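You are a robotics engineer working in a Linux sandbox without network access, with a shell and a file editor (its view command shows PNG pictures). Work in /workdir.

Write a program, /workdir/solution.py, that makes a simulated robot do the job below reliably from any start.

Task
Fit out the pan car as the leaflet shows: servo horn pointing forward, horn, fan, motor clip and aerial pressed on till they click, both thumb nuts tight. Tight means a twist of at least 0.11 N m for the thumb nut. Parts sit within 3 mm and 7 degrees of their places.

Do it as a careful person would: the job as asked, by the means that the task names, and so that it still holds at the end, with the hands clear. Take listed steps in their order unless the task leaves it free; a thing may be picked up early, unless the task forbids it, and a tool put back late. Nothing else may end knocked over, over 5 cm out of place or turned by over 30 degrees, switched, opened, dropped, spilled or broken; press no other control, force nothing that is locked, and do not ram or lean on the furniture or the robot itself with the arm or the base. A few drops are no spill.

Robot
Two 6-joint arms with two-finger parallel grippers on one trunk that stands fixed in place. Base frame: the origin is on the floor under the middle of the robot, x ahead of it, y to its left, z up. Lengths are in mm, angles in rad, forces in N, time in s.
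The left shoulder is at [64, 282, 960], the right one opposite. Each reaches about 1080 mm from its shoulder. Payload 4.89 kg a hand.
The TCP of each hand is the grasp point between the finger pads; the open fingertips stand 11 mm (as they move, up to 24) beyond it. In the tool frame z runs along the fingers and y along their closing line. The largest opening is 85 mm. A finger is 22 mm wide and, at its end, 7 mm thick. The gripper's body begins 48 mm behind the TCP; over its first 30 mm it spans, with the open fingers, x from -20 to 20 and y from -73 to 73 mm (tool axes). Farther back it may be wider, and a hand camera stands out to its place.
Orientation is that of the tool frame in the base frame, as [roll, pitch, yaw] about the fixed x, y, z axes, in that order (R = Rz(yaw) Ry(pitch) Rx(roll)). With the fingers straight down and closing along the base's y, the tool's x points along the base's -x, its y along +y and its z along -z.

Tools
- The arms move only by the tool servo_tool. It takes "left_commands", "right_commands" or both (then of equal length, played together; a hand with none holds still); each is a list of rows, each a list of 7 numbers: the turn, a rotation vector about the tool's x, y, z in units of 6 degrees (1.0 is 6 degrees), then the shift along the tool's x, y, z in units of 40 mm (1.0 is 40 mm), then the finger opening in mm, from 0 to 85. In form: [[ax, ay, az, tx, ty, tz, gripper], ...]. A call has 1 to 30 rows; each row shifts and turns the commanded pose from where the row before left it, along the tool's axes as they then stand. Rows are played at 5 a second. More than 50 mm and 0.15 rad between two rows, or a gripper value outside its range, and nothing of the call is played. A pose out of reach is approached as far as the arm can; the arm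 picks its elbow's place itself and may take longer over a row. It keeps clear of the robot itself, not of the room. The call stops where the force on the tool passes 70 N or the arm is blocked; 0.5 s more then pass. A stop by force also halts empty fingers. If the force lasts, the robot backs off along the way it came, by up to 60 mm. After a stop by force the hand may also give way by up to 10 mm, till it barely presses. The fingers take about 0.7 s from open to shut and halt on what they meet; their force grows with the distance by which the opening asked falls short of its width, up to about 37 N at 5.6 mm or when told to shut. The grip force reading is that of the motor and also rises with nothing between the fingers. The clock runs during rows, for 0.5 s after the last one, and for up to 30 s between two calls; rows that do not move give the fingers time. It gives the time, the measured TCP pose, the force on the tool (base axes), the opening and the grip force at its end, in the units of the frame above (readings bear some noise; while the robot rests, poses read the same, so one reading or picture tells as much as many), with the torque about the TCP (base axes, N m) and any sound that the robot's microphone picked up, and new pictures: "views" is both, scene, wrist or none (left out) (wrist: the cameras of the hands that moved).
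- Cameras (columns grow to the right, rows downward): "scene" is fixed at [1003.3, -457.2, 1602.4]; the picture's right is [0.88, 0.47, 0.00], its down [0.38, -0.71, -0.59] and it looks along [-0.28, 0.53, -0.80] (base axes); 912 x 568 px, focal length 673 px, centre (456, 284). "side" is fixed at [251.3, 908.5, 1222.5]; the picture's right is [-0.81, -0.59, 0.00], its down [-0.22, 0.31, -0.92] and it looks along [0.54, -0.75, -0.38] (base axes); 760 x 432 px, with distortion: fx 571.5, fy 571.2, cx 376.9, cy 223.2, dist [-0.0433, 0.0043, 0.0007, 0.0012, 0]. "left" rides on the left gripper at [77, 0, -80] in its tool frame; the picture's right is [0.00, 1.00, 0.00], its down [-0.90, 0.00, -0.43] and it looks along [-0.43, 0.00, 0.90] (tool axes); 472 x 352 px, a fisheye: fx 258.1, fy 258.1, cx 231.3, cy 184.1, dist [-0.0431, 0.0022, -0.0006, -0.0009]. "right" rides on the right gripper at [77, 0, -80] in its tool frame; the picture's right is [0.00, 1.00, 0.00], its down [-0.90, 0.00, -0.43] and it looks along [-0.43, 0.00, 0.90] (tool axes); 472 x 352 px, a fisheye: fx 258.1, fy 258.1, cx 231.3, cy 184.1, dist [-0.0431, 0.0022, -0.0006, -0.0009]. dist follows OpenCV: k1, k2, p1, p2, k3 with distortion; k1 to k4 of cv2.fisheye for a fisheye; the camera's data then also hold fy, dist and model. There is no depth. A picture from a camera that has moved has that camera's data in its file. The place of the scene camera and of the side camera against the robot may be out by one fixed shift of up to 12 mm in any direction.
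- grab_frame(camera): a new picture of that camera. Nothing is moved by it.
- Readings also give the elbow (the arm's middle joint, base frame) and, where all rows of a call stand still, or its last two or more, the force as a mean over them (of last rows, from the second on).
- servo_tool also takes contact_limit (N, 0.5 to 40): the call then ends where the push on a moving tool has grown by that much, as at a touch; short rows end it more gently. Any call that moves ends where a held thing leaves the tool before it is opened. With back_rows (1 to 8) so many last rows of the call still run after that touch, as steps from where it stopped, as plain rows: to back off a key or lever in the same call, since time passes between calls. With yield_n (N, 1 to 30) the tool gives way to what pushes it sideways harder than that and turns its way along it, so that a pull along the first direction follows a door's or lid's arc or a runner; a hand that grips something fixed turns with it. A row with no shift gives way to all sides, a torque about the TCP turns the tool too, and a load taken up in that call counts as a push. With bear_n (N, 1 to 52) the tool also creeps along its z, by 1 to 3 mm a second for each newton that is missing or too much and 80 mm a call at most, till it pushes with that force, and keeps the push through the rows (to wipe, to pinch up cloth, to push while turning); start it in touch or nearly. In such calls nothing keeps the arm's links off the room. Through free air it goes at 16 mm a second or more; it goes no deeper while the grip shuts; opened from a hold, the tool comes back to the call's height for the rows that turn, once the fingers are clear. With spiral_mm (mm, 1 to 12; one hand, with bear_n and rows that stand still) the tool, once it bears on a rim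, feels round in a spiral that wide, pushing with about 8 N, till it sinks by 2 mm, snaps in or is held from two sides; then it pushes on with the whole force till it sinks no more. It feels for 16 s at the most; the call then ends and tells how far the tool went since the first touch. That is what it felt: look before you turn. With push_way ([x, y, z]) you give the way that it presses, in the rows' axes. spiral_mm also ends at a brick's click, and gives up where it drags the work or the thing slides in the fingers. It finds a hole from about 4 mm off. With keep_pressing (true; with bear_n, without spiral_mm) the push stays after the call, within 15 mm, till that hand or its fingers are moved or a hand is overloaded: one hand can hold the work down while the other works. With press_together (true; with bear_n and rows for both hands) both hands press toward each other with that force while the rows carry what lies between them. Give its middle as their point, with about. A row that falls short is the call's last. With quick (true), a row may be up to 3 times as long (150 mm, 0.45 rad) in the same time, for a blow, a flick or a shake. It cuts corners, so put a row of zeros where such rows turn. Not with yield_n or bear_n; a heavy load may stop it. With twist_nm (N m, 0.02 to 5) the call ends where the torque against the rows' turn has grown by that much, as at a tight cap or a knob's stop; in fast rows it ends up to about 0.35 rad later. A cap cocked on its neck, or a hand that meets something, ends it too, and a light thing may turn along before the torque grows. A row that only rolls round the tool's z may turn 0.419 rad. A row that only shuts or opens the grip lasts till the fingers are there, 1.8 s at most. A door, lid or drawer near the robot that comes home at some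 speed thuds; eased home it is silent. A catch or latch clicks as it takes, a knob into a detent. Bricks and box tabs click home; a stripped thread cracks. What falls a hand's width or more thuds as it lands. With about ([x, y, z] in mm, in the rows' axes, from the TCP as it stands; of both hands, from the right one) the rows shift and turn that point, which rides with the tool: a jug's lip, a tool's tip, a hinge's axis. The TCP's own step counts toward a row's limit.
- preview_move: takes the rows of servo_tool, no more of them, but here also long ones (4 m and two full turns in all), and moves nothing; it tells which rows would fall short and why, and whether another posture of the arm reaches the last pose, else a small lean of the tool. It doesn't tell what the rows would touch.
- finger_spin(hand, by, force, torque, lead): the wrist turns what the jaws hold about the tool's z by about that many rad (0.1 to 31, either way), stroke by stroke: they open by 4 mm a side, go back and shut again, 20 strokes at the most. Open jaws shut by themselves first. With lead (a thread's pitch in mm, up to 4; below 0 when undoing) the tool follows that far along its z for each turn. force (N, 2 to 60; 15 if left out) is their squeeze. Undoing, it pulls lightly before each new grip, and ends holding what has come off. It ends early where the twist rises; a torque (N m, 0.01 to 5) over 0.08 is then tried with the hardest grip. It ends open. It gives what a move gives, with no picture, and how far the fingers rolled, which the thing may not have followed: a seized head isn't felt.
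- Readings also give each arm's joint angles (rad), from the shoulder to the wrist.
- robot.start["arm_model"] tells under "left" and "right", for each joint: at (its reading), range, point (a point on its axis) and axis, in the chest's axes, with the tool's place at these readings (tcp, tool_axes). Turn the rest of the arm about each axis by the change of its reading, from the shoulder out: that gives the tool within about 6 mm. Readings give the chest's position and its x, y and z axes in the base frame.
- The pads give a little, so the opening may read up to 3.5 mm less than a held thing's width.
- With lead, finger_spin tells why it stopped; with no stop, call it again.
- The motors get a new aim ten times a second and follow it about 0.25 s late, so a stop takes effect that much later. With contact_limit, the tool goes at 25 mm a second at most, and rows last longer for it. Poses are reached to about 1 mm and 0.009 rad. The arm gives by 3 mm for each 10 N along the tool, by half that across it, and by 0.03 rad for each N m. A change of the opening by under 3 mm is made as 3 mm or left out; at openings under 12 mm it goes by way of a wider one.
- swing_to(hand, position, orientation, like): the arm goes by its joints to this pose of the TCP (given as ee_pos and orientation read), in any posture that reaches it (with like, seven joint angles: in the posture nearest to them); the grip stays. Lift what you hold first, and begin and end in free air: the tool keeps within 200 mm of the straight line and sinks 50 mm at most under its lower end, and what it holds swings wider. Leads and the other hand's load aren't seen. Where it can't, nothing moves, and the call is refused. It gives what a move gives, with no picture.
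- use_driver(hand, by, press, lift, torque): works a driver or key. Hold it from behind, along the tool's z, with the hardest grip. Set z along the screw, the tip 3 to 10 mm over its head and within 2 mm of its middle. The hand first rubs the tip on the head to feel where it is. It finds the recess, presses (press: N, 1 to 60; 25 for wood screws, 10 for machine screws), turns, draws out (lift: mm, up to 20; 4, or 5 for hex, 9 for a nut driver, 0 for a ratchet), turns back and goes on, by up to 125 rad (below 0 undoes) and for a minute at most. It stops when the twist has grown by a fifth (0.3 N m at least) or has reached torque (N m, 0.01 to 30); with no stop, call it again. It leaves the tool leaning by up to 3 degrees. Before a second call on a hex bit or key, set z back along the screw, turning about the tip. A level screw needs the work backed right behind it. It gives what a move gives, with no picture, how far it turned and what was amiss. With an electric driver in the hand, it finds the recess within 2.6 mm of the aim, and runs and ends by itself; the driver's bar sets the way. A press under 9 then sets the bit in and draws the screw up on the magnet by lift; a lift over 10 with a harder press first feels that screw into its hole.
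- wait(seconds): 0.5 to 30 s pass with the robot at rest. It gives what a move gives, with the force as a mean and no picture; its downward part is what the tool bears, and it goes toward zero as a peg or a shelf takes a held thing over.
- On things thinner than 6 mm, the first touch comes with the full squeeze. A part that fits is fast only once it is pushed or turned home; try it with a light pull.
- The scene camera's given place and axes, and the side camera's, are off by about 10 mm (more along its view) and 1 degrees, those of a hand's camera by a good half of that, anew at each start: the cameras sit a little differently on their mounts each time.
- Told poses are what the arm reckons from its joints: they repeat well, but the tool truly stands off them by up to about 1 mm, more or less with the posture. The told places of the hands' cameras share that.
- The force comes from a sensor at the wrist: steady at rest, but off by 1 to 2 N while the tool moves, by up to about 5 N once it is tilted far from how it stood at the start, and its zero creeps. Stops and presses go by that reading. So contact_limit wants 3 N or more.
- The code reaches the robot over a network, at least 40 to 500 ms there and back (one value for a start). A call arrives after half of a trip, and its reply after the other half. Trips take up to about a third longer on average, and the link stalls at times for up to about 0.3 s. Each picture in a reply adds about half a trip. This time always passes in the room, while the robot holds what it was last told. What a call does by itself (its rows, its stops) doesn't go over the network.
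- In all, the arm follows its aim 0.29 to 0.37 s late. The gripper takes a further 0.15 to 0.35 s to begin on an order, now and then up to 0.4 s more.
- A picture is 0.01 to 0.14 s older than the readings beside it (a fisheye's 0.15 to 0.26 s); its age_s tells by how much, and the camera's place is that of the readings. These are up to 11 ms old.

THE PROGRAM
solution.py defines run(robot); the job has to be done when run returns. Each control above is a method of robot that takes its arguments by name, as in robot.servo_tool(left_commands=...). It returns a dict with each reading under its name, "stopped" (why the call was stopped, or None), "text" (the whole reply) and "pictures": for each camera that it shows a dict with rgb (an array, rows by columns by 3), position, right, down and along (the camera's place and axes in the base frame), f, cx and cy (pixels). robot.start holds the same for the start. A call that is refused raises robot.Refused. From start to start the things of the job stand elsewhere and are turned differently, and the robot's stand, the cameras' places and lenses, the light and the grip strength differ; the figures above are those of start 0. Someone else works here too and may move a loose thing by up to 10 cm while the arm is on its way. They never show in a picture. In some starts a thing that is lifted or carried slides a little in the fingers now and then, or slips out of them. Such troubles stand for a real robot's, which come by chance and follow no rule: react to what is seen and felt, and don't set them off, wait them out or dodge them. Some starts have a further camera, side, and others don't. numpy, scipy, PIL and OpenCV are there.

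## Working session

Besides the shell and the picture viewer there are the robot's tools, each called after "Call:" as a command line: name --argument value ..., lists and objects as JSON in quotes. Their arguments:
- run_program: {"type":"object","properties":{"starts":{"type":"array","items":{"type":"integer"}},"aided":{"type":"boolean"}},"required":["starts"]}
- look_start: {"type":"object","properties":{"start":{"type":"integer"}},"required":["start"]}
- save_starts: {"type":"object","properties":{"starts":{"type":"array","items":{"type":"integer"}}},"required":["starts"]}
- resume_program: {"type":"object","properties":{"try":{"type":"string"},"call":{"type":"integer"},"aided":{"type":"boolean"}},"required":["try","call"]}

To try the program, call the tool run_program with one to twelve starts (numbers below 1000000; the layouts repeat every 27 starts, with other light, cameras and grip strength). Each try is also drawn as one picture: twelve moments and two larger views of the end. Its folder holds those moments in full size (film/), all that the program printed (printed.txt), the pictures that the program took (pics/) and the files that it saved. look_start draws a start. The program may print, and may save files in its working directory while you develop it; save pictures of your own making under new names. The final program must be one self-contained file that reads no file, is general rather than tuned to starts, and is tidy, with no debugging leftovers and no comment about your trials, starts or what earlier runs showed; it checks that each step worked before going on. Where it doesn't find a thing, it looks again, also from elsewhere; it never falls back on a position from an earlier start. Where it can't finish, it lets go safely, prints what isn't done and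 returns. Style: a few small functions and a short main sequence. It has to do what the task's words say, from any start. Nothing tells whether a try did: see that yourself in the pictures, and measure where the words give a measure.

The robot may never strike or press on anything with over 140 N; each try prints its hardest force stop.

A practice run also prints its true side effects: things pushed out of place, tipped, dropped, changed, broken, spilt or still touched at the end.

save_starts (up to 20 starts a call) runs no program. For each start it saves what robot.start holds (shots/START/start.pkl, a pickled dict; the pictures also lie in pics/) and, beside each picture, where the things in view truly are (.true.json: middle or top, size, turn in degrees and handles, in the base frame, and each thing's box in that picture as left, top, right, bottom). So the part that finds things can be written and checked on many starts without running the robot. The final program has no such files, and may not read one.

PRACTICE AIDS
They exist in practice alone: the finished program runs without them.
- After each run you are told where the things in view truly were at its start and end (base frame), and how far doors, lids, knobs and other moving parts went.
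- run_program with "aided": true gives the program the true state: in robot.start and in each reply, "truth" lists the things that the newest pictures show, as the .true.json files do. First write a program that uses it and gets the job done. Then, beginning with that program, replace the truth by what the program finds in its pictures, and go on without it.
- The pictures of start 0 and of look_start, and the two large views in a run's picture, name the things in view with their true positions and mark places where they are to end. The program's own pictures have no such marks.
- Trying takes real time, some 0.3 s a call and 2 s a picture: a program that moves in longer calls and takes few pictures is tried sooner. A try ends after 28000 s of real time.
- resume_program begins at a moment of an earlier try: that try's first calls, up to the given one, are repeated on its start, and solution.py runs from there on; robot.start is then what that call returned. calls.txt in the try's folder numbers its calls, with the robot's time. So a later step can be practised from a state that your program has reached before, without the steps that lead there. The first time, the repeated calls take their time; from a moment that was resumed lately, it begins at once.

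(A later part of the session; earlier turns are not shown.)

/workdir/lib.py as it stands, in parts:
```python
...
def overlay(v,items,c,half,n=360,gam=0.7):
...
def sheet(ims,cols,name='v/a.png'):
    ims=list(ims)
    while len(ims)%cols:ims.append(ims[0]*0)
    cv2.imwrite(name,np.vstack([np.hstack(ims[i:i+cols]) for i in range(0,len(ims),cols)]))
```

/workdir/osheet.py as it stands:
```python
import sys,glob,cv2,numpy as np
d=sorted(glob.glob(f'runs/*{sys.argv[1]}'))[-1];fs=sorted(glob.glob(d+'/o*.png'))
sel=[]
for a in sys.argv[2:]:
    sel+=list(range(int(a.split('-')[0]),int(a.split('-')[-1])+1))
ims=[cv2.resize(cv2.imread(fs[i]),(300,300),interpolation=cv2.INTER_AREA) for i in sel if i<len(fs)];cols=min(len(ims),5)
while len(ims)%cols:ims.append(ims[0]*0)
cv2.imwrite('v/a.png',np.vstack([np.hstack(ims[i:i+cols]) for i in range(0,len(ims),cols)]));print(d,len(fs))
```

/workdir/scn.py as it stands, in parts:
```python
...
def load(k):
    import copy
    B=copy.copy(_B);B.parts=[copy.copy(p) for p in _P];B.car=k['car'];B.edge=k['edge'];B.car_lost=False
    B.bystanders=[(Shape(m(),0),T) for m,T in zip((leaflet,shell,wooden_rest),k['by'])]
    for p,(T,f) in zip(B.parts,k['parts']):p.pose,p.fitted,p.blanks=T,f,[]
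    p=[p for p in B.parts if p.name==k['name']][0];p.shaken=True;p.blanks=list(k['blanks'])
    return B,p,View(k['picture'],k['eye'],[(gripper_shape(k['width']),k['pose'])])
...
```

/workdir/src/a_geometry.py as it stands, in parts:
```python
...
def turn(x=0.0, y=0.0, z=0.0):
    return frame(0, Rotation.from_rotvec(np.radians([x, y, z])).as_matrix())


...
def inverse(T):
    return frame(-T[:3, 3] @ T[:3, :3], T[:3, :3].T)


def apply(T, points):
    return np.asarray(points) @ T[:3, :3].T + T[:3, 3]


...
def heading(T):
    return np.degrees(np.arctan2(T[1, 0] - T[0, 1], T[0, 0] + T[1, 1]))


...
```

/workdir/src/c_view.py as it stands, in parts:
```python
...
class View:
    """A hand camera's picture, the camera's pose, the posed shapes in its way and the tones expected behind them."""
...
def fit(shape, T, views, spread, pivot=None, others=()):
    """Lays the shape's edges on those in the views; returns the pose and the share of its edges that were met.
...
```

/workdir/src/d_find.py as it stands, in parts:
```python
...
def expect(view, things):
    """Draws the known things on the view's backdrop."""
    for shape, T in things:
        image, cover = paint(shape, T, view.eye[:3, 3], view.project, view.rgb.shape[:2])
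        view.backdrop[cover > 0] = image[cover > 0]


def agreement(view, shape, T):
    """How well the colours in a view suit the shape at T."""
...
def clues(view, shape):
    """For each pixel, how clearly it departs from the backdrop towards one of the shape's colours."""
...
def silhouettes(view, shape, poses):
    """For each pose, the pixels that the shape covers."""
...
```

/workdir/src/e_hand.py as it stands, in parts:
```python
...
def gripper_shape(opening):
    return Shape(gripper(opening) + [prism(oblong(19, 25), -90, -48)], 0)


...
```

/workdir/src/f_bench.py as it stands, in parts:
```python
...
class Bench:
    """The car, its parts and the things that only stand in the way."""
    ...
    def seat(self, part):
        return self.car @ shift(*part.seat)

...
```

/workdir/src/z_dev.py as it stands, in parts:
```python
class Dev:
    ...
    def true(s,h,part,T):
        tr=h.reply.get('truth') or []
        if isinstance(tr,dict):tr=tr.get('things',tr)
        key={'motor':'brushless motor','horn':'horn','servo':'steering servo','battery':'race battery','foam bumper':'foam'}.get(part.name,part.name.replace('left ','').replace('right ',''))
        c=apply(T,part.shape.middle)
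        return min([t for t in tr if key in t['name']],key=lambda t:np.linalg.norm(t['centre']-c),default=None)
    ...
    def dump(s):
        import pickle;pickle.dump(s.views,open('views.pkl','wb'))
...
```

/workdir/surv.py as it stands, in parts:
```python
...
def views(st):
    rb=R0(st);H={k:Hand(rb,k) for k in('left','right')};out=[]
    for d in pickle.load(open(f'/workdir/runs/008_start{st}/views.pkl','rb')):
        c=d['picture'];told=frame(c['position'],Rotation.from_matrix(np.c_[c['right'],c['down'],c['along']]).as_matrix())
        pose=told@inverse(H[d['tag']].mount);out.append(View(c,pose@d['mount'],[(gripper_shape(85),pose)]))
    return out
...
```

View /workdir/runs/035_start1014/film.png

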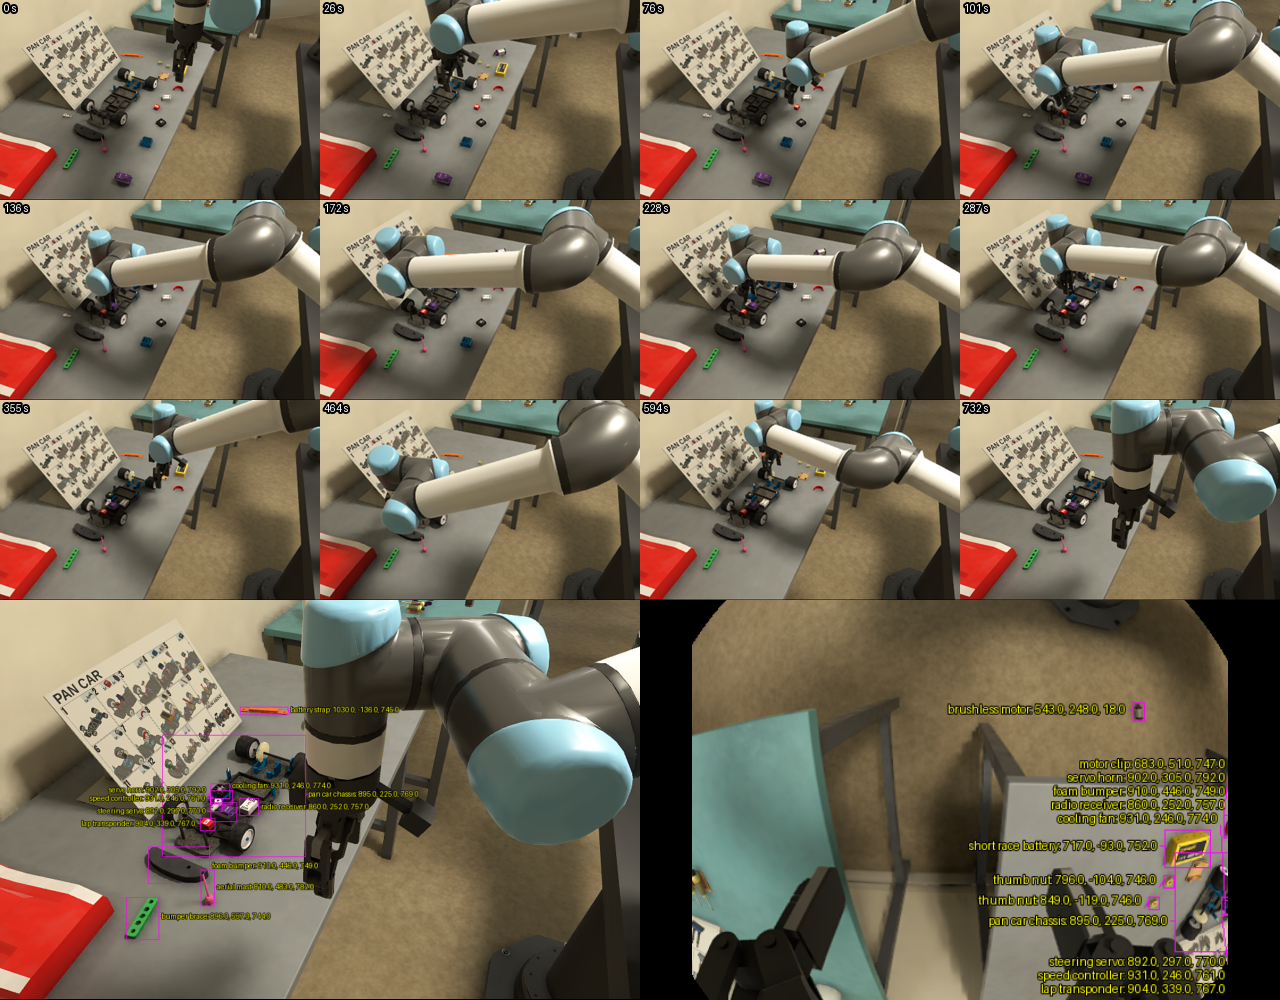

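```bash
cd /workdir && for d in runs/0{26,27,28,30,33,35}_*; do [ -f $d/dev.txt ] && echo "$d $(sed -n '/== motor$/,/== motor clip/p' $d/dev.txt | grep -E 'plan|seen' | sed 's/  */ /g; s/truth off.*tilt/tilt/; s/tilts.* to/to/; s/plan motor//' | tr '\n' '|' | cut -c1-260)"; done
```

```text
runs/026_start11   1.39 right to [740.59 -46.77 739.9 ]| seen 0.51 [ 1.61 0.37 -0. 0. -0. -0.62] truth off (tool) [-0.8 0.5 -0.4]|  0.2 left to [845.14 161.79 752.06]| seen 0.58 [ 1.9 0.49 -0. 0. 0. -0.08] truth off (tool) [-0.6 0.3 -0.4]|
runs/026_start17   1.33 right to [743.55 116. 739.9 ]| seen 0.63 [ 0.39 0.95 0. 0. -0. 0.39] truth off (tool) [-0.4 0.1 -0.4]|  0.09 left to [895.34 208.36 751.45]| seen 0.63 [-0.64 0.49 0. 0. 0. 0.32] truth off (tool) [ 0.5 -1.4 -0.4]|
runs/026_start20   1.27 right to [ 807.55 -107. 739.9 ]| seen 0.61 [-0.91 -0.61 0. -0. -0. -0. ] truth off (tool) [ 0.6 0.3 -0.4]|  0.11 left to [845.33 108.1 750.46]| seen 0.64 [-1.24 -0.12 0. -0. 0. 0.34] truth off (tool) [ 0.1 0.2 -0.4]|
runs/026_start21   1.38 right to [ 692.55 -150. 739.9 ]| seen 0.6 [ 0.6 0.29 0. 0. -0. -0.04] truth off (tool) [-0.8 0.6 -0.4]|  0.12 left to [844.79 9.39 751.48]| seen 0.61 [ 3.09 -0.01 0. -0. 0. -0.49] truth off (tool) [ 2. -2. -0.4]|
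runs/027_start16   2.03 right to [ 806.55 -110. 739.9 ]| seen 0.58 [-1.85 -2.36 0. -0. 0. -0.05] truth off (tool) [ 1. 0.8 -1. ]|  0.11 left to [900.22 137.14 750.38]| seen 0.65 [ 2.33 2.88 0. 0. 0. -0.23] truth off (tool) [ 0.1 0.7 -0.4]|
runs/027_start24   1.29 right to [704.55 -95. 739.9 ]| seen 0.54 [-0.64 -1.67 0. -0. 0. -0.07] truth off (tool) [ 2.1 0.1 -0.4]|  0.11 left to [846.11 106.76 750.93]| seen 0.59 [-1.33 -3.03 0. -0. 0. -0.56] truth off (tool) [ 0. 0.4 -0.4]|
runs/027_start25   0.11 left to [861.67 99.45 751.17]| seen 0.65 [ 0.59 -0.11 0. 0. -0. 0.03] truth off (tool) [-0.4 -0.5 -0.4]|
runs/027_start26   0.16 left to [874.19 332.38 751.5 ]| seen 0.59 [-0.35 1.31 -0. -0. 0. -0.04] truth off (tool) [-0.4 0.2 -0.4]|
runs/027_start27   1.27 right to [ 720.55 -150. 739.9 ]| seen 0.62 [-1.36 -0.2 -0. 0. 0. -0.34] truth off (tool) [-0.6 0.7 -0.4]|  0.17 left to [845.45 108.13 749.92]| seen 0.63 [-0.84 -1.3 -0. 0. 0. 0.3 ] truth off (tool) [ 1. 0.8 -0.4]|
runs/027_start29   0.15 left to [844.99 157.95 751.28]| seen 0.65 [-0.21 -0.49 0. 0. -0. 0.04] truth off (tool) [ 0.8 -0. -0.4]|
runs/027_start30   0.23 left to [851.72 46.37 751.34]| seen 0.54 [-0.84 0.09 0. 0. 0. 0.34] truth off (tool) [ 0.3 -0. -0.4]|
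runs/027_start31   0.59 left to [843.04 64.79 750.99]| seen 0.58 [-0.13 0.08 0. 0. -0. 0.36] truth off (tool) [ 1.1 0.3 -0.2]|
runs/028_start28   2.16 right to [690.55 49. 739.9 ]| seen 0.59 [-2.41 -0.27 0. -0. 0. -1.08] truth off (tool) [-0.9 1.9 0.1]|  0.11 left to [848.25 -2.63 751.72]| seen 0.62 [-2.71 0.09 0. -0. -0. -0.08] truth off (tool) [ 0.9 0.7 -0.4]|
runs/028_start32 
runs/028_start33   0.14 left to [825.11 73.76 751.6 ]| seen 0.52 [-1.23 -1.52 0. -0. 0. -0.02] truth off (tool) [ 0.6 0. -0.4]|
runs/028_start34   0.22 left to [884.86 135.72 750.81]| seen 0.62 [ 0.35 0.99 0. 0. 0. -0. ] truth off (tool) [-0.4 -0.1 -0.4]|
runs/028_start35   0.16 left to [886.62 103.79 751.25]| seen 0.64 [-1.54 -1.47 0. 0. -0. -0.18] truth off (tool) [ 0.3 1.4 -0.4]|
runs/028_start36   0.15 left to [844.82 6.71 751.26]| seen 0.59 [ 37.74 53.67 0. 0. -0. -69.35] truth off (tool) [ 1. -0.1 -0.4]|  0.23 left to [844.82 6.71 751.26]| seen 0.62 [-0.34 -0.47 -0. 0. -0. -0.07] truth off (tool) [ 0.7 -0.6 -0.4]|
runs/028_start37   0.15 left to [832.7 204.35 751.45]| seen 0.59 [ 0.06 -0.17 0. 0. 0. 0.11] truth off (tool) [-0.3 -0.8 -0.4]|
runs/028_start57   0.23 left to [851.95 46.75 751.25]| seen 0.58 [ 0.3 -0.33 0. 0. 0. 0.6 ] truth off (tool) [ 0.1 -0.6 -0.4]|  0.23 left to [851.95 46.75 751.25]| seen 0.58 [ 0.52 -0.09 0. 0. 0. 0.61] truth off (tool) [ 0.1 -0.8 -0.4]|
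runs/033_start55   2.16 right to [691. 49. 740.] 0| seen 0.67 [-0.94 0.14 -0. 0. -0. -0.25] tilt 0/0|  0.11 left to [849. -2. 751.] 0| seen 0.64 [-1.1 0.14 -0. -0. -0. 0.28] tilt 6/0|
runs/033_start58   0.59 left to [843. 65. 751.] 0| seen 0.58 [1.54 0.25 0. 0. 0. 0.31] tilt 0/0|
runs/033_start65   1.39 right to [729. -47. 740.] 0| seen 0.56 [ 2.64 1.05 -0. 0. 0. -0.09] tilt 0/0|  0.08 left to [845. 161. 751.] 0| seen 0.6 [ 10.27 60.22 0. 0. -0. -23.03] tilt 80/0|  0.1 left to [845. 161. 751.] 0| seen 0.64 [ 0.06 -0.42 0. -0. 0. 0.1 ] tilt 80/0|
runs/033_start74   CROWDED 1.27 right to [ 809. -106. 740.] 0| seen 0.63 [-0.83 -0.52 0. 0. -0. -0.24] tilt 0/0|  0.11 left to [845. 109. 751.] 0| seen 0.63 [-1.78 0.4 0. -0. -0. 0.91] tilt 6/0|
runs/033_start77 
runs/033_start78   1.29 right to [704. -95. 740.] 0| seen 0.65 [-1.27 0.46 -0. -0. -0. -0.34] tilt 0/0|  0.11 left to [845. 107. 751.] 0| seen 0.58 [-1.42 -0.46 0. -0. 0. 0.65] tilt 6/0|
runs/035_start1000   2.16 right to [692. 49. 740.] 0| seen 0.61 [-1.12 0.23 -0. -0. 0. -0.98] tilt 0/0|  0.11 left to [845. -4. 751.] 0| seen 0.6 [ 0.14 0.25 -0. 0. 0. -0.13] tilt 6/0|
runs/035_start1007   0.16 left to [888. 102. 752.] 0| seen 0.61 [ 0.02 -0.12 0. -0. -0. -0.46] tilt 0/0|
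runs/035_start1014   1.37 right to [726. 149. 740.] 0| seen 0.65 [-1.04 0.17 -0. 0. -0. -0.22] tilt 0/0|  0.09 left to [886. 117. 751.] 0| seen 0.23 [-16.67 -86.57 0. 0. 0. 88.59] tilt 171/0|  CROWDED 1.76 left to [741. 419. 740.] 0| seen 0.11 [ 8.09 2.05 -0. -0. -0. -18.66] til
runs/035_start1017   1.33 left to [915. 51. 750.] 0| seen 0.64 [ 0.08 -0.44 -0. 0. -0. -0.06] tilt 0/0|
runs/035_start1018   0.52 left to [922. 78. 750.] 0| seen 0.58 [-1.72 0.68 0. 0. 0. -0.05] tilt 115/0|
runs/035_start1019   CROWDED 1.27 right to [ 808. -106. 740.] 0| seen 0.6 [-0.59 -0.78 0. -0. -0. -0.39] tilt 0/0|  0.11 left to [845. 108. 752.] 0| seen 0.65 [-1. -0.74 0. 0. 0. 1.01] tilt 6/0|
runs/035_start1022   0.17 left to [896. 58. 749.] 0| seen 0.6 [-0.21 1.44 -0. -0. 0. -0.38] tilt 0/0|
runs/035_start1023   1.29 right to [704. -95. 740.] 0| seen 0.6 [ 0.92 -0.89 0. -0. 0. -0.01] tilt 0/0|  0.12 left to [846. 105. 750.] 0| seen 0.63 [-0.47 1.72 -0. -0. 0. -0.53] tilt 0/0|
runs/035_start999 
```

```bash
cd /workdir && cat > t45.py <<'E'
import pickle,glob,sys,cv2,numpy as np
from lib import *
E
cat lib.py; cat t39.py | head -40; ls runs/035_start1014/*.pkl; python3 - <<'E'
import json
d=json.load(open('/workdir/shots/0/pics/000_scene.true.json')) if __import__('os').path.exists('/workdir/shots/0/pics/000_scene.true.json') else None
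t=d if isinstance(d,list) else d.get('things',d)
print([x['name'] for x in t])
E
```

```text
import glob,pickle,json,time,sys
exec(compile(''.join(open(f).read() for f in sorted(glob.glob('/workdir/src/[a-z]_*.py'))),'src','exec'))
np.set_printoptions(suppress=True,linewidth=200,precision=2)
def overlay(v,items,c,half,n=360,gam=0.7):
    c=np.asarray(c,float);d=c-v.eye[:3,3];L=np.linalg.norm(d);d/=L
    r=unit(v.eye[:3,0]-d*(d@v.eye[:3,0]));dn=np.cross(d,r);a=np.linspace(-half,half,n)
    qq=v.project(c+a[None,:,None]*r+a[:,None,None]*dn).astype(np.float32)
    im=cv2.remap(v.rgb[:,:,::-1],qq,None,cv2.INTER_CUBIC);im=(np.clip(im/230.,0,1)**gam*255).astype(np.uint8)
    for k,(sh,T) in enumerate(items):
        try:e=Edges(v,sh,T,[o for j,o in enumerate(items) if j!=k])
        except Trouble:continue
        D=apply(T,e.points)-v.eye[:3,3];D=D[D@d>1];D=D*(L/(D@d))[:,None]
        for x,y in zip(D@r,D@dn):
            if max(abs(x),abs(y))<half:cv2.circle(im,(int(round((x+half)/2/half*(n-1)*16)),int(round((y+half)/2/half*(n-1)*16))),12,[(0,255,0),(0,255,255),(255,0,255)][k%3],-1,cv2.LINE_AA,4)
    return im
def sheet(ims,cols,name='v/a.png'):
    ims=list(ims)
    while len(ims)%cols:ims.append(ims[0]*0)
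    cv2.imwrite(name,np.vstack([np.hstack(ims[i:i+cols]) for i in range(0,len(ims),cols)]))
from scn import *
S=scenes(sys.argv[1],('lost','close','near'));ims=[]
for a in sys.argv[2:]:
    st,name,tg,*i=a.split(':');ks=[k for k in S if k['run'].endswith('start'+st) and name in k['name'] and k['truth'] and k['tag']==tg]
    if not ks:print("none",a);continue
    k=ks[int(i[0]) if i else -1]
    B,p,vs=pair(k);c=np.array(k['truth']['centre'],float);h=22+np.ptp(p.shape.corners)/2
    ims.append(label(np.hstack([overlay(v,[],c,h,250,0.6) for j,v in enumerate((vs*2)[:2])]),tag(k)+f" {tg} car {apply(inverse(B.car),c).round()}"))
sheet(ims,3)
runs/035_start1014/state014.pkl
runs/035_start1014/state028.pkl
runs/035_start1014/state043.pkl
runs/035_start1014/state069.pkl
runs/035_start1014/state083.pkl
runs/035_start1014/state097.pkl
runs/035_start1014/state115.pkl
runs/035_start1014/views.pkl
['pan car chassis', 'steering servo', 'radio receiver', 'speed controller', 'lap transponder', 'short race battery', 'battery strap', 'foam bumper', 'bumper brace', 'brushless motor', 'servo horn', 'cooling fan', 'motor clip', 'aerial mast', 'thumb nut', 'thumb nut']
```

```bash
cd /workdir && sed -n '124,133p' runs/035_start1014/calls.txt | cut -c1-150; grep -E "seen" runs/035_start1014/dev.txt | cut -c1-70; cp solution.py /tmp/keep_solution.py; cat > solution.py <<'E'
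def run(robot):
    for i in range(12):
        r=robot.grab_frame(camera='right')
        m=[t for t in r.get('truth',[]) if 'motor' in t['name'] and 'clip' not in t['name']]
        print(r.get('t'),[(t['centre'],t.get('tilt'),t.get('turn')) for t in m])
        robot.wait(seconds=0.8)
E
python3 osheet.py 035_start999 8-17
```

```text
124 329.8 s servo_tool
125 334.2 s servo_tool
126 336.7 s servo_tool
127 338.8 s servo_tool
128 340.4 s servo_tool
129 342.7 s servo_tool
130 347.3 s servo_tool
131 351.6 s servo_tool
132 355.0 s servo_tool
133 357.0 s servo_tool
  seen 0.73 [-0.84 -0.18 -0.    0.    0.    1.8 ] truth off (tool) [-0
  seen 0.38 [ 1.38 -1.02 -0.    0.    0.   -0.33] truth off (tool) [ 0
  seen 0.56 [ 0.82  0.24 -0.    0.    0.    0.13] truth off (tool) [-0
  seen 0.52 [ 0.5  -0.11 -0.   -0.   -0.   -1.19] truth off (tool) [ 0
  seen 0.55 [ 0.78 -0.15 -0.   -0.    0.    0.56] truth off (tool) [-0
  seen 0.52 [-0.66  0.92 -0.    0.   -0.    1.71] truth off (tool) [-0
  seen 0.65 [-1.04  0.17 -0.    0.   -0.   -0.22] truth off (tool) [-0
  seen 0.23 [-16.67 -86.57   0.     0.     0.    88.59] truth off (too
  seen 0.11 [  8.09   2.05  -0.    -0.    -0.   -18.66] truth off (too
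runs/035_start999 23
```

Call:
resume_program --try "runs/035_start1014" --call 128 --aided true

```text
start 1014: the program ran to its end; ended at 365 s after 24 calls; force stops 0; side effects: none; picture: runs/036_start1014/film.png
truly, at the start (base frame, mm): pan car chassis middle [895.0, 225.0, 769.0], turned -95.0 degrees; steering servo middle [688.0, 560.0, 761.0], turned 95.0 degrees; radio receiver middle [709.0, 139.0, 748.0], turned 23.0 degrees; speed controller middle [687.0, 397.0, 752.0], turned -174.0 degrees; lap transponder middle [726.0, 211.0, 747.0], turned -6.0 degrees; short race battery middle [717.0, -93.0, 752.0], turned 7.0 degrees; battery strap middle [1030.0, -136.0, 745.0], turned 106.0 degrees; foam bumper middle [910.0, 446.0, 749.0], turned -94.0 degrees; bumper brace middle [896.0, 557.0, 744.0], turned 10.0 degrees; brushless motor middle [781.0, -250.0, 758.0], turned -45.0 degrees; servo horn middle [1045.0, 397.0, 745.0], turned 16.0 degrees; cooling fan middle [676.0, 284.0, 745.0], turned -23.0 degrees; motor clip middle [683.0, 51.0, 747.0], turned 12.0 degrees; aerial mast middle [810.0, 483.0, 782.0], turned -57.0 degrees; thumb nut middle [849.0, -119.0, 746.0], turned 95.0 degrees; thumb nut middle [796.0, -104.0, 746.0], turned 31.0 degrees
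truly, at the end (base frame, mm): pan car chassis middle [895.0, 225.0, 769.0], turned -95.0 degrees; steering servo middle [892.0, 297.0, 770.0], turned -95.0 degrees; radio receiver middle [860.0, 252.0, 757.0], turned 86.0 degrees; speed controller middle [931.0, 246.0, 761.0], turned 85.0 degrees; lap transponder middle [904.0, 339.0, 767.0], turned 84.0 degrees; short race battery middle [717.0, -93.0, 752.0], turned 7.0 degrees; battery strap middle [1030.0, -136.0, 745.0], turned 106.0 degrees; foam bumper middle [910.0, 446.0, 749.0], turned -94.0 degrees; bumper brace middle [896.0, 557.0, 744.0], turned 10.0 degrees; brushless motor middle [733.0, 148.0, 758.0], turned -90.0 degrees; servo horn middle [902.0, 305.0, 792.0], turned -93.0 degrees; cooling fan middle [931.0, 246.0, 774.0], turned -5.0 degrees; motor clip middle [683.0, 51.0, 747.0], turned 12.0 degrees; aerial mast middle [810.0, 483.0, 782.0], turned -57.0 degrees; thumb nut middle [849.0, -119.0, 746.0], turned 95.0 degrees; thumb nut middle [796.0, -104.0, 746.0], turned 31.0 degrees
None [([733.0, 148.0, 758.0], 6, None)]
None [([733.0, 148.0, 758.0], 6, None)]
None [([733.0, 148.0, 758.0], 6, None)]
None [([733.0, 148.0, 758.0], 6, None)]
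None [([733.0, 148.0, 758.0], 6, None)]
None [([733.0, 148.0, 758.0], 6, None)]
None [([733.0, 148.0, 758.0], 6, None)]
None [([733.0, 148.0, 758.0], 6, None)]
None [([733.0, 148.0, 758.0], 6, None)]
None [([733.0, 148.0, 758.0], 6, None)]
None [([733.0, 148.0, 758.0], 6, None)]
None [([733.0, 148.0, 758.0], 6, None)]
```

View /workdir/v/a.png

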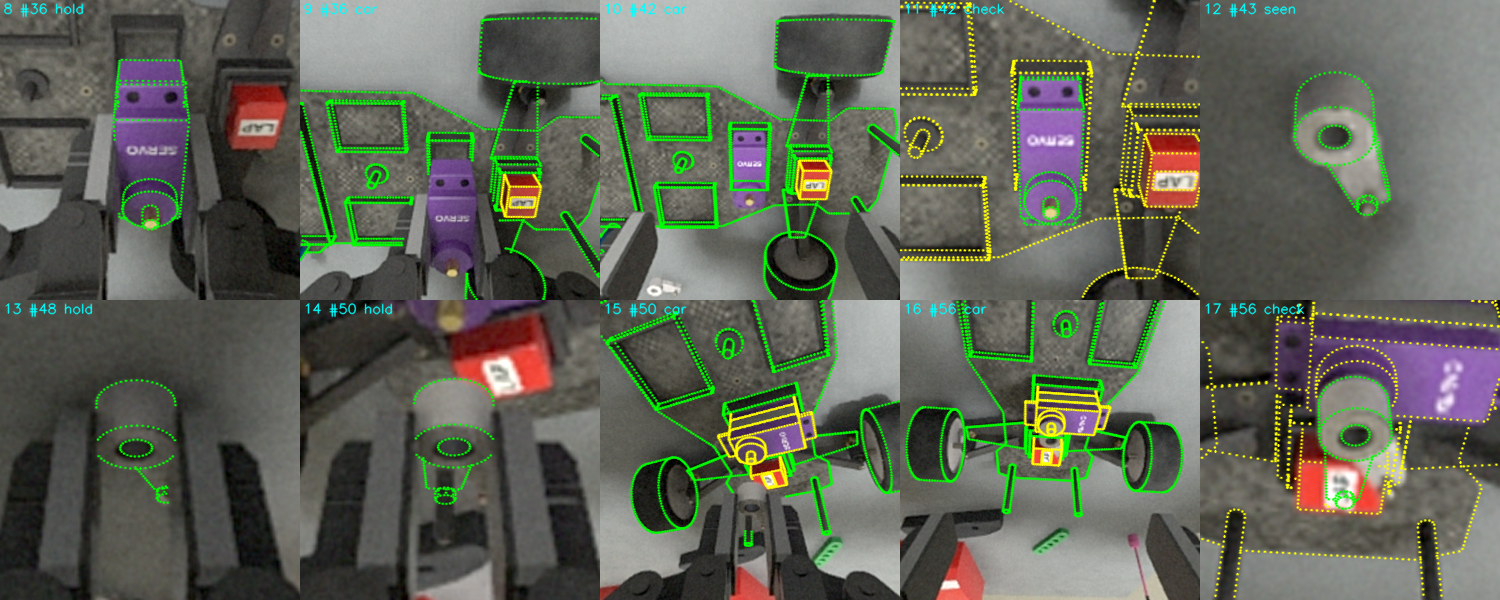

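```bash
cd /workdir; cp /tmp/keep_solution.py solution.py
cat > t45.py <<'E'
from lib import *
import os
def mkview(k):
    return View(k['picture'],k['eye'],[(gripper_shape(85),k['pose'])])
def horn_checks(pat):
    out=[]
    for f in sorted(glob.glob(f'runs/{pat}/views.pkl')):
        V=pickle.load(open(f,'rb'))
        for i,k in enumerate(V):
            if k['tag']=='check' and V[i-1]['tag']=='car':
                car=V[i-1]['poses'][0];p=apply(inverse(car),k['poses'][0][:3,3])
                if np.linalg.norm(p-(71.5,0,48))<6:out.append(dict(k,car=car,mounted=V[i-1]['poses'][1:],run=f.split('/')[1]))
    return out
if __name__=='__main__':
    H=horn_checks('02[6-8]_*')+horn_checks('03[0-5]_*')
    pickle.dump(H,open('hornchecks.pkl','wb'));print(len(H))
E
export OMP_NUM_THREADS=1; time python3 t45.py
```

```text
96
real	0m5.098s
user	0m0.802s
sys	0m2.252s
```

```bash
cd /workdir && for d in runs/0{26,27,28,30,31,32,33,35}_*; do [ -f $d/dev.txt ] && sed -n '/== horn/,/== speed/p' $d/dev.txt | awk -v d=${d#runs/} '/plan horn/{t=$0; sub(/.*tilts/,"",t); sub(/ w .*/,"",t); sub(/ to .*/,"",t)} /#[0-9]+ t/{match($0,/ w [0-9.]+/); w=substr($0,RSTART+3,RLENGTH-3)} /  hold/{s=$0; gsub(/.*\] \[/,"",s); sub(/\].*/,"",s); n=split(s,a," "); printf "%s[%s|w%s r%s] ", (o?"":d" "), t, w, a[n]; o=1} /CHECK horn/{s=$0; sub(/\].*/,"",s); n=split(s,a," "); printf "C%s ", a[n]} END{print ""}'; done | cut -c1-230
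```

```text
026_start11 [ 0.0 0.18 grasp [-0.    0.   26.48]|w14.1 r-1.03] [ 0.0 0.18 grasp [-0.    0.   26.48]|w14.1 r-0.01] C1.68 C1.39 
026_start17 [ 50.0 50.0 grasp [11.83  0.   23.76]|w14.0 r0.53] [ 0.0 0.14 grasp [-0.    0.   26.48]|w14.0 r-0.71] [ 0.0 0.14 grasp [-0.    0.   26.48]|w14.0 r-0.] C-0.79 C-0.14 
026_start20 [ 0.0 0.23 grasp [-0.    0.   26.48]|w13.9 r-0.93] [ 0.0 0.23 grasp [-0.    0.   26.48]|w13.9 r-0.] C1.97 C2.45 
026_start21 [ 0.0 0.17 grasp [ 0.   -0.   26.48]|w14.0 r-0.83] [ 0.0 0.17 grasp [ 0.   -0.   26.48]|w14.0 r-0.01] C1.38 C2.93 
027_start16 [ 0.0 0.28 grasp [ 0.   -0.   26.48]|w13.9 r0.31] [ 0.0 0.28 grasp [ 0.   -0.   26.48]|w13.9 r-0.] C2. C1.43 
027_start24 [ 10.0 9.96 grasp [-3.82  0.   27.65]|w14.0 r-0.57] [ 10.0 9.96 grasp [-3.82  0.   27.65]|w14.0 r-0.] C0.36 C1.33 
027_start25 [ 0.0 0.09 grasp [-0.    0.   26.48]|w14.0 r-0.06] [ 0.0 0.09 grasp [-0.    0.   26.48]|w14.0 r-0.] C-0.06 C0.7 
027_start26 [ 0.0 0.15 grasp [-0.    0.   26.48]|w14.0 r-0.43] [ 0.0 0.15 grasp [-0.    0.   26.48]|w14.0 r0.02] C-0.09 C-0.17 
027_start27 [ 20.0 20.04 grasp [-8.03  0.   28.06]|w13.4 r-0.08] [ 20.0 20.04 grasp [-8.03  0.   28.06]|w13.4 r0.01] [ 30.0 30.0 grasp [ 5.04  0.   26.74]|w13.4 r-0.11] [ 0.0 0.17 grasp [-0.    0.   26.48]|w14.1 r0.05] [ 0.0 0.17 
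027_start29 [ 10.0 10.18 grasp [ 3.82  0.   27.65]|w13.9 r-0.74] [ 10.0 10.18 grasp [ 3.82  0.   27.65]|w13.9 r-0.] C0.67 C1.39 
027_start30 [ 0.0 0.12 grasp [ 0.   -0.   26.48]|w14.0 r-0.03] [ 0.0 0.12 grasp [ 0.   -0.   26.48]|w14.0 r-0.01] C0.62 C1.99 
027_start31 [ 0.0 0.15 grasp [ 0.   -0.   26.48]|w14.0 r-0.33] [ 0.0 0.15 grasp [ 0.   -0.   26.48]|w14.0 r0.01] C-0.14 C0.6 
028_start28 [ 0.0 0.08 grasp [-0.    0.   29.48]|w14.1 r0.5] [ 0.0 0.08 grasp [-0.    0.   29.48]|w14.1 r-0.01] C-4.48 C-1.89 C-2.18 C-2.77 
028_start32 [ 0.0 0.1 grasp [-0.    0.   26.48]|w14.0 r-0.17] [ 0.0 0.1 grasp [-0.    0.   26.48]|w14.0 r-0.] C-2.52 C-1.75 
028_start33 [ 0.0 0.11 grasp [ 0.   -0.   26.48]|w14.1 r0.45] [ 0.0 0.11 grasp [ 0.   -0.   26.48]|w14.1 r0.01] C0.87 C0.42 
028_start34 [ 0.0 0.05 grasp [ 0.   -0.   26.48]|w13.9 r1.06] [ 0.0 0.05 grasp [ 0.   -0.   26.48]|w13.9 r0.01] C0.1 C0.81 
028_start35 [ 10.0 9.92 grasp [-9.99  0.   28.08]|w14.1 r-1.07] [ 10.0 9.92 grasp [-9.99  0.   28.08]|w14.1 r-0.02] C2.61 C2.36 
028_start36 [ 0.0 0.12 grasp [-0.    0.   26.48]|w14.1 r0.62] [ 0.0 0.12 grasp [-0.    0.   26.48]|w14.1 r-0.01] C-1.53 C-0.48 
028_start37 [ 0.0 0.16 grasp [ 0.   -0.   26.48]|w14.1 r-0.3] [ 0.0 0.16 grasp [ 0.   -0.   26.48]|w14.1 r-0.03] C0.91 C1.04 
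028_start57 [ 0.0 0.28 grasp [ 0.   -0.   26.48]|w14.0 r1.09] [ 0.0 0.28 grasp [ 0.   -0.   26.48]|w14.0 r0.02] C0.75 C1.42 
031_start28 [ 0.0 0.12 grasp [-0.    0.   29.48]|w13.7 r-8.71] [ 0.0 0.12 grasp [-0.    0.   29.48]|w13.7 r0.] C1.33 C1.75 
031_start35 [ 10.0 9.96 grasp [-9.99  0.   28.08]|w14.1 r-0.71] [ 10.0 9.96 grasp [-9.99  0.   28.08]|w14.1 r-0.02] C0.95 C1.2 
031_start43 [ 0.0 0.02 grasp [ 0.   -0.   26.48]|w13.9 r0.65] [ 0.0 0.02 grasp [ 0.   -0.   26.48]|w13.9 r-0.02] C-0.22 C-0.43 
032_start45 [ 30.0 30.0|w13.7 r16.38] [ 0.0 0.19|w14.1 r-1.22] C10.02 C9.07 C11.68 C13.6 C12.06 

032_start47 [ 0.0 0.05|w13.9 r0.19] C1.07 
033_start55 [ 0.0 0.03|w14.1 r0.08] [ 0.0 0.03|w14.1 r-0.] C1.33 C2.43 
033_start58 [ 0.0 0.05|w14.1 r-0.24] [ 0.0 0.05|w14.1 r-0.01] C-2.76 C-2.56 
033_start65 [ 0.0 0.06|w14.0 r-0.87] [ 0.0 0.06|w14.0 r-0.] C0. C1.6 
033_start74 [ 0.0 0.04|w13.9 r0.89] [ 0.0 0.04|w13.6 r-0.] [ 0.0 0.07|w13.9 r-0.92] [ 0.0 0.07|w13.9 r-0.] C1.03 C0.71 
033_start77 [ 0.0 0.08|w14.0 r-0.41] [ 0.0 0.08|w14.0 r0.01] C-0.03 C0.47 
033_start78 [ 10.0 9.84|w14.0 r-0.7] [ 10.0 9.84|w13.7 r0.] [ 10.0 9.87|w14.0 r-0.1] [ 10.0 9.87|w14.0 r-0.01] C3.47 C3.34 [ 1.84 0.0|w14.0 r-0.17] [ 0.0 0.07|w14.0 r0.62] [ 0.0 0.07|w14.0 r0.01] C-1.2 C-1. 
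035_start1000 [ 0.0 0.26|w13.9 r-1.7] [ 0.0 0.26|w13.9 r1.63] C-1.22 C-0.06 
035_start1007 [ 10.0 9.98|w14.1 r-0.29] [ 10.0 9.98|w14.1 r-0.57] C1.93 C1.3 
035_start1014 [ 20.0 19.76|w14.0 r-8.16] [ 20.0 19.76|w14.0 r-0.26] C2.44 C2.62 
035_start1017 [ 30.0 30.0|w13.7 r17.67] [ 0.0 0.08|w14.1 r-1.43] [ 0.0 0.08|w14.1 r0.66] C-3.14 C-1.86 
035_start1018 [ 0.0 0.02|w14.0 r-0.65] [ 0.0 0.02|w14.0 r-10.34] C-0.27 C1.4 
035_start1019 [ 0.0 0.11|w14.1 r-0.97] [ 0.0 0.11|w14.1 r-0.66] C0.19 C1.22 
035_start1022 [ 0.0 0.09|w14.0 r0.25] [ 0.0 0.09|w14.0 r-0.51] C-7.69 C-7.97 [ 3.17 0.0|w14.0 r0.39] [ 0.0 0.14|w14.0 r-0.29] [ 0.0 0.14|w14.0 r14.61] C13.81 C12.55 [ 1.69 0.0|w14.0 r2.16] [ 0.0 0.06|w14.0 r0.02] [ 0.0 0.06|w13.7 
035_start1023 [ 10.0 10.14|w14.0 r0.08] [ 10.0 10.14|w14.0 r0.1] C-2.03 C-2.57 
035_start999 [ 20.0 19.8|w13.5 r-17.42] [ 20.0 19.8|w13.5 r21.18] C-1.25 C7.59 C13.04 
```

```bash
cd /workdir && cat > t46.py <<'E'
from lib import *
from t45 import mkview
H=pickle.load(open('hornchecks.pkl','rb'));B=Bench();P={p.name:p for p in B.parts};horn_=P['horn'];ims=[]
for n,k in enumerate(H):
    v=mkview(k);B.car=k['car']
    others=[(B.chassis,B.car),(P['transponder'].shape,B.seat(P['transponder'])),(P['servo'].shape,B.seat(P['servo']))]
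    T0=k['poses'][0];t=time.time()
    expect(v,others)
    yaws=np.arange(-45,46,3)
    Ts=[T0@turn(z=y-heading(inverse(B.car)@T0)) for y in yaws]
    ag=np.array([agreement(v,horn_.shape,T) for T in Ts])
    cl=clues(v,horn_.shape)
    me=np.array([cv2.mean(cl,c)[0]*cv2.countNonZero(c) for c in silhouettes(v,horn_.shape,np.array(Ts))])
    Ta=Ts[ag.argmax()]
    Tf,met=fit(horn_.shape,Ta,[v],(0.5,0.5,0.5,1,1,2),pivot=Ta,others=others)
    ya=heading(inverse(B.car)@Tf);y0=heading(inverse(B.car)@T0)
    flag=abs(ya-y0)>2 or abs(yaws[ag.argmax()]-ya)>3.5 
    print(n,k['run'],'edge %.1f agree %d (%.2f, at0 %.2f) clue %d  refit %.1f met %.2f'%(y0,yaws[ag.argmax()],ag.max(),ag[15],yaws[me.argmax()],ya,met),'%.1fs'%(time.time()-t),'<<<'*int(flag))
    if flag:
        im=overlay(v,[(horn_.shape,Tf)],apply(Tf,horn_.shape.middle),26,240);cv2.putText(im,f'{n} e{y0:.0f} a{yaws[ag.argmax()]} f{ya:.0f}',(3,14),0,0.5,(255,255,0),1);ims.append(im)
sheet(ims[:24],6)
E
export OMP_NUM_THREADS=1; python3 t46.py
```

```text
0 026_start11 edge 1.7 agree 0 (0.79, at0 0.79) clue 3  refit 1.5 met 0.59 0.3s 
1 026_start11 edge 1.4 agree 3 (0.82, at0 0.81) clue 0  refit 1.9 met 0.52 0.3s 
2 026_start17 edge -0.8 agree -3 (0.72, at0 0.72) clue 0  refit -0.9 met 0.67 0.3s 
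3 026_start17 edge -0.1 agree 0 (0.82, at0 0.82) clue 0  refit 0.0 met 0.51 0.3s 
4 026_start20 edge 2.0 agree 0 (0.74, at0 0.74) clue 3  refit 1.9 met 0.68 0.3s 
5 026_start20 edge 2.4 agree 3 (0.83, at0 0.80) clue 3  refit 2.8 met 0.53 0.3s 
6 026_start21 edge 1.4 agree 3 (0.67, at0 0.64) clue -3  refit 1.6 met 0.49 0.3s 
7 026_start21 edge 2.9 agree 6 (0.82, at0 0.78) clue 3  refit 3.7 met 0.55 0.3s 
8 027_start16 edge 2.0 agree 3 (0.68, at0 0.65) clue 0  refit 2.2 met 0.47 0.3s 
9 027_start16 edge 1.4 agree 3 (0.84, at0 0.81) clue 0  refit 1.9 met 0.56 0.3s 
10 027_start24 edge 0.4 agree 0 (0.79, at0 0.79) clue 0  refit 0.3 met 0.58 0.3s 
11 027_start24 edge 1.3 agree 3 (0.82, at0 0.81) clue 0  refit 2.0 met 0.57 0.3s 
12 027_start25 edge -0.1 agree -3 (0.71, at0 0.70) clue 0  refit -0.3 met 0.61 0.3s 
13 027_start25 edge 0.7 agree 3 (0.83, at0 0.81) clue 0  refit 1.2 met 0.57 0.3s 
14 027_start26 edge -0.1 agree -3 (0.76, at0 0.75) clue 0  refit -0.3 met 0.59 0.3s 
15 027_start26 edge -0.2 agree 0 (0.84, at0 0.84) clue 0  refit -0.3 met 0.58 0.3s 
16 027_start27 edge 15.0 agree 12 (0.80, at0 0.59) clue 15  refit 14.9 met 0.59 0.3s 
17 027_start27 edge 14.4 agree 15 (0.83, at0 0.56) clue 15  refit 15.0 met 0.56 0.2s 
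18 027_start27 edge -0.6 agree 3 (0.65, at0 0.65) clue -12  refit -0.2 met 0.48 0.3s 
19 027_start27 edge 0.7 agree 3 (0.82, at0 0.82) clue 0  refit 1.2 met 0.57 0.3s 
20 027_start29 edge 0.7 agree 0 (0.75, at0 0.75) clue 0  refit 0.6 met 0.68 0.3s 
21 027_start29 edge 1.4 agree 3 (0.83, at0 0.82) clue 0  refit 2.1 met 0.53 0.3s 
22 027_start30 edge 0.6 agree 3 (0.68, at0 0.67) clue -6  refit 0.9 met 0.48 0.3s 
23 027_start30 edge 2.0 agree 3 (0.83, at0 0.80) clue 3  refit 2.5 met 0.44 0.3s 
24 027_start31 edge -0.1 agree 3 (0.67, at0 0.66) clue -3  refit 0.4 met 0.48 0.3s 
25 027_start31 edge 0.6 agree 3 (0.83, at0 0.82) clue 0  refit 1.3 met 0.55 0.3s 
26 028_start28 edge -4.5 agree -6 (0.76, at0 0.72) clue -6  refit -5.4 met 0.62 0.3s 
27 028_start28 edge -1.9 agree 0 (0.84, at0 0.84) clue -3  refit -1.7 met 0.56 0.3s 
28 028_start28 edge -2.2 agree 0 (0.82, at0 0.82) clue 0  refit -1.9 met 0.58 0.3s 
29 028_start28 edge -2.8 agree -3 (0.86, at0 0.84) clue -3  refit -2.8 met 0.64 0.3s 
30 028_start32 edge -2.5 agree -3 (0.76, at0 0.75) clue -3  refit -2.7 met 0.54 0.3s 
31 028_start32 edge -1.7 agree 0 (0.81, at0 0.81) clue -3  refit -1.5 met 0.54 0.3s 
32 028_start33 edge 0.9 agree 3 (0.68, at0 0.67) clue -6  refit 1.2 met 0.44 0.3s 
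33 028_start33 edge 0.4 agree 0 (0.82, at0 0.82) clue 0  refit 0.5 met 0.48 0.3s 
34 028_start34 edge 0.1 agree 0 (0.68, at0 0.68) clue -6  refit 0.2 met 0.55 0.3s 
35 028_start34 edge 0.8 agree 0 (0.87, at0 0.87) clue 0  refit 0.8 met 0.59 0.3s 
36 028_start35 edge 2.6 agree 0 (0.75, at0 0.75) clue 3  refit 2.3 met 0.60 0.3s 
37 028_start35 edge 2.4 agree 3 (0.85, at0 0.83) clue 3  refit 2.8 met 0.59 0.3s 
38 028_start36 edge -1.5 agree -3 (0.77, at0 0.76) clue -3  refit -1.9 met 0.57 0.3s 
39 028_start36 edge -0.5 agree 0 (0.85, at0 0.85) clue 0  refit -0.3 met 0.46 0.3s 
40 028_start37 edge 0.9 agree 0 (0.69, at0 0.69) clue -3  refit 0.9 met 0.62 0.3s 
41 028_start37 edge 1.0 agree 3 (0.81, at0 0.81) clue 0  refit 1.7 met 0.52 0.3s 
42 028_start57 edge 0.7 agree 3 (0.66, at0 0.66) clue -6  refit 0.9 met 0.57 0.3s 
43 028_start57 edge 1.4 agree 3 (0.83, at0 0.80) clue 0  refit 1.8 met 0.55 0.3s 
44 031_start28 edge 1.3 agree -12 (0.72, at0 0.72) clue -6  refit -2.9 met 0.50 0.3s <<<
45 031_start28 edge 1.8 agree 3 (0.84, at0 0.83) clue 3  refit 2.1 met 0.61 0.3s 
46 031_start35 edge 1.0 agree -18 (0.69, at0 0.66) clue -12  refit -14.0 met 0.43 0.3s <<<
47 031_start35 edge 1.2 agree 3 (0.81, at0 0.81) clue 0  refit 1.7 met 0.60 0.3s 
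48 031_start43 edge -0.2 agree 0 (0.67, at0 0.67) clue -6  refit -0.2 met 0.60 0.3s 
49 031_start43 edge -0.4 agree 3 (0.80, at0 0.79) clue 0  refit 0.3 met 0.58 0.3s 
50 032_start45 edge 10.0 agree -45 (0.19, at0 0.13) clue -21  refit -43.8 met 0.20 0.3s <<<
51 032_start45 edge 9.1 agree -27 (0.20, at0 0.13) clue -21  refit -27.2 met 0.24 0.3s <<<
52 032_start45 edge 11.7 agree -30 (0.19, at0 0.12) clue -21  refit -29.2 met 0.23 0.3s <<<
53 032_start45 edge 13.6 agree -27 (0.18, at0 0.13) clue -18  refit -27.5 met 0.22 0.3s <<<
54 032_start45 edge 12.1 agree -45 (0.19, at0 0.13) clue -12  refit -43.1 met 0.19 0.3s <<<
55 032_start47 edge 1.1 agree -45 (0.14, at0 -0.01) clue -27  refit -46.3 met 0.13 0.3s <<<
56 033_start55 edge 1.3 agree 0 (0.75, at0 0.75) clue 3  refit 1.2 met 0.64 0.3s 
57 033_start55 edge 2.4 agree 3 (0.82, at0 0.81) clue 3  refit 2.9 met 0.50 0.3s 
58 033_start58 edge -2.8 agree -3 (0.68, at0 0.67) clue -9  refit -2.9 met 0.47 0.3s 
59 033_start58 edge -2.6 agree -3 (0.85, at0 0.84) clue -3  refit -2.6 met 0.56 0.3s 
60 033_start65 edge 0.0 agree 0 (0.78, at0 0.78) clue 0  refit -0.0 met 0.57 0.3s 
61 033_start65 edge 1.6 agree 3 (0.82, at0 0.80) clue 0  refit 2.1 met 0.47 0.3s 
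62 033_start74 edge 1.0 agree 0 (0.76, at0 0.76) clue 0  refit 0.9 met 0.61 0.3s 
63 033_start74 edge 0.7 agree 3 (0.83, at0 0.82) clue 0  refit 1.3 met 0.52 0.3s 
64 033_start77 edge -0.0 agree 3 (0.65, at0 0.65) clue -9  refit 0.2 met 0.54 0.3s 
65 033_start77 edge 0.5 agree 0 (0.87, at0 0.87) clue 0  refit 0.6 met 0.50 0.3s 
66 033_start78 edge 3.5 agree 3 (0.74, at0 0.73) clue 3  refit 3.5 met 0.46 0.3s 
67 033_start78 edge 3.3 agree 6 (0.86, at0 0.79) clue 3  refit 4.8 met 0.44 0.3s 
68 033_start78 edge -1.2 agree 0 (0.68, at0 0.68) clue -9  refit -1.1 met 0.47 0.3s 
69 033_start78 edge -1.0 agree 0 (0.83, at0 0.83) clue 0  refit -0.8 met 0.48 0.3s 
70 034_start48 edge 10.8 agree 42 (0.20, at0 0.15) clue -42  refit 45.3 met 0.24 0.4s <<<
71 035_start1000 edge -1.2 agree -3 (0.79, at0 0.77) clue -3  refit -1.4 met 0.63 0.3s 
72 035_start1000 edge -0.1 agree 0 (0.82, at0 0.82) clue 0  refit 0.0 met 0.56 0.3s 
73 035_start1007 edge 1.9 agree 0 (0.77, at0 0.77) clue 3  refit 1.8 met 0.61 0.3s 
74 035_start1007 edge 1.3 agree 3 (0.83, at0 0.81) clue 0  refit 1.8 met 0.56 0.3s 
75 035_start1014 edge 2.4 agree 3 (0.75, at0 0.73) clue 3  refit 2.6 met 0.59 0.3s 
76 035_start1014 edge 2.6 agree 3 (0.83, at0 0.81) clue 3  refit 3.0 met 0.59 0.3s 
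77 035_start1017 edge -3.1 agree -3 (0.68, at0 0.68) clue -12  refit -3.2 met 0.60 0.4s 
78 035_start1017 edge -1.9 agree 0 (0.82, at0 0.82) clue -3  refit -1.5 met 0.64 0.3s 
79 035_start1018 edge -0.3 agree 0 (0.67, at0 0.67) clue -15  refit -0.3 met 0.55 0.3s 
80 035_start1018 edge 1.4 agree 3 (0.83, at0 0.82) clue 0  refit 2.0 met 0.49 0.4s 
81 035_start1019 edge 0.2 agree 0 (0.77, at0 0.77) clue 0  refit 0.2 met 0.65 0.3s 
82 035_start1019 edge 1.2 agree 3 (0.83, at0 0.82) clue 0  refit 1.8 met 0.57 0.4s 
83 035_start1022 edge -7.7 agree -6 (0.70, at0 0.64) clue -3  refit -7.7 met 0.46 0.3s 
84 035_start1022 edge -8.0 agree -6 (0.85, at0 0.77) clue -9  refit -7.8 met 0.48 0.3s 
85 035_start1022 edge 13.8 agree 12 (0.80, at0 0.60) clue 15  refit 13.9 met 0.53 0.3s 
86 035_start1022 edge 12.6 agree 15 (0.86, at0 0.62) clue 12  refit 13.9 met 0.46 0.3s 
87 035_start1022 edge 10.9 agree 12 (0.69, at0 0.53) clue 6  refit 11.1 met 0.55 0.3s 
88 035_start1022 edge 10.0 agree 12 (0.84, at0 0.66) clue 12  refit 11.0 met 0.46 0.3s 
89 035_start1022 edge -1.3 agree 0 (0.69, at0 0.69) clue -3  refit -1.2 met 0.54 0.3s 
90 035_start1022 edge -0.9 agree 0 (0.83, at0 0.83) clue 0  refit -0.6 met 0.45 0.3s 
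91 035_start1023 edge -2.0 agree -3 (0.72, at0 0.70) clue -3  refit -2.3 met 0.51 0.3s 
92 035_start1023 edge -2.6 agree 0 (0.82, at0 0.82) clue -3  refit -2.2 met 0.55 0.3s 
93 035_start999 edge -1.3 agree 30 (0.78, at0 0.59) clue 30  refit 26.6 met 0.48 0.3s <<<
94 035_start999 edge 7.6 agree 24 (0.84, at0 0.46) clue 24  refit 24.2 met 0.58 0.3s <<<
95 035_start999 edge 13.0 agree 27 (0.80, at0 0.42) clue 24  refit 24.9 met 0.56 0.3s <<<
```

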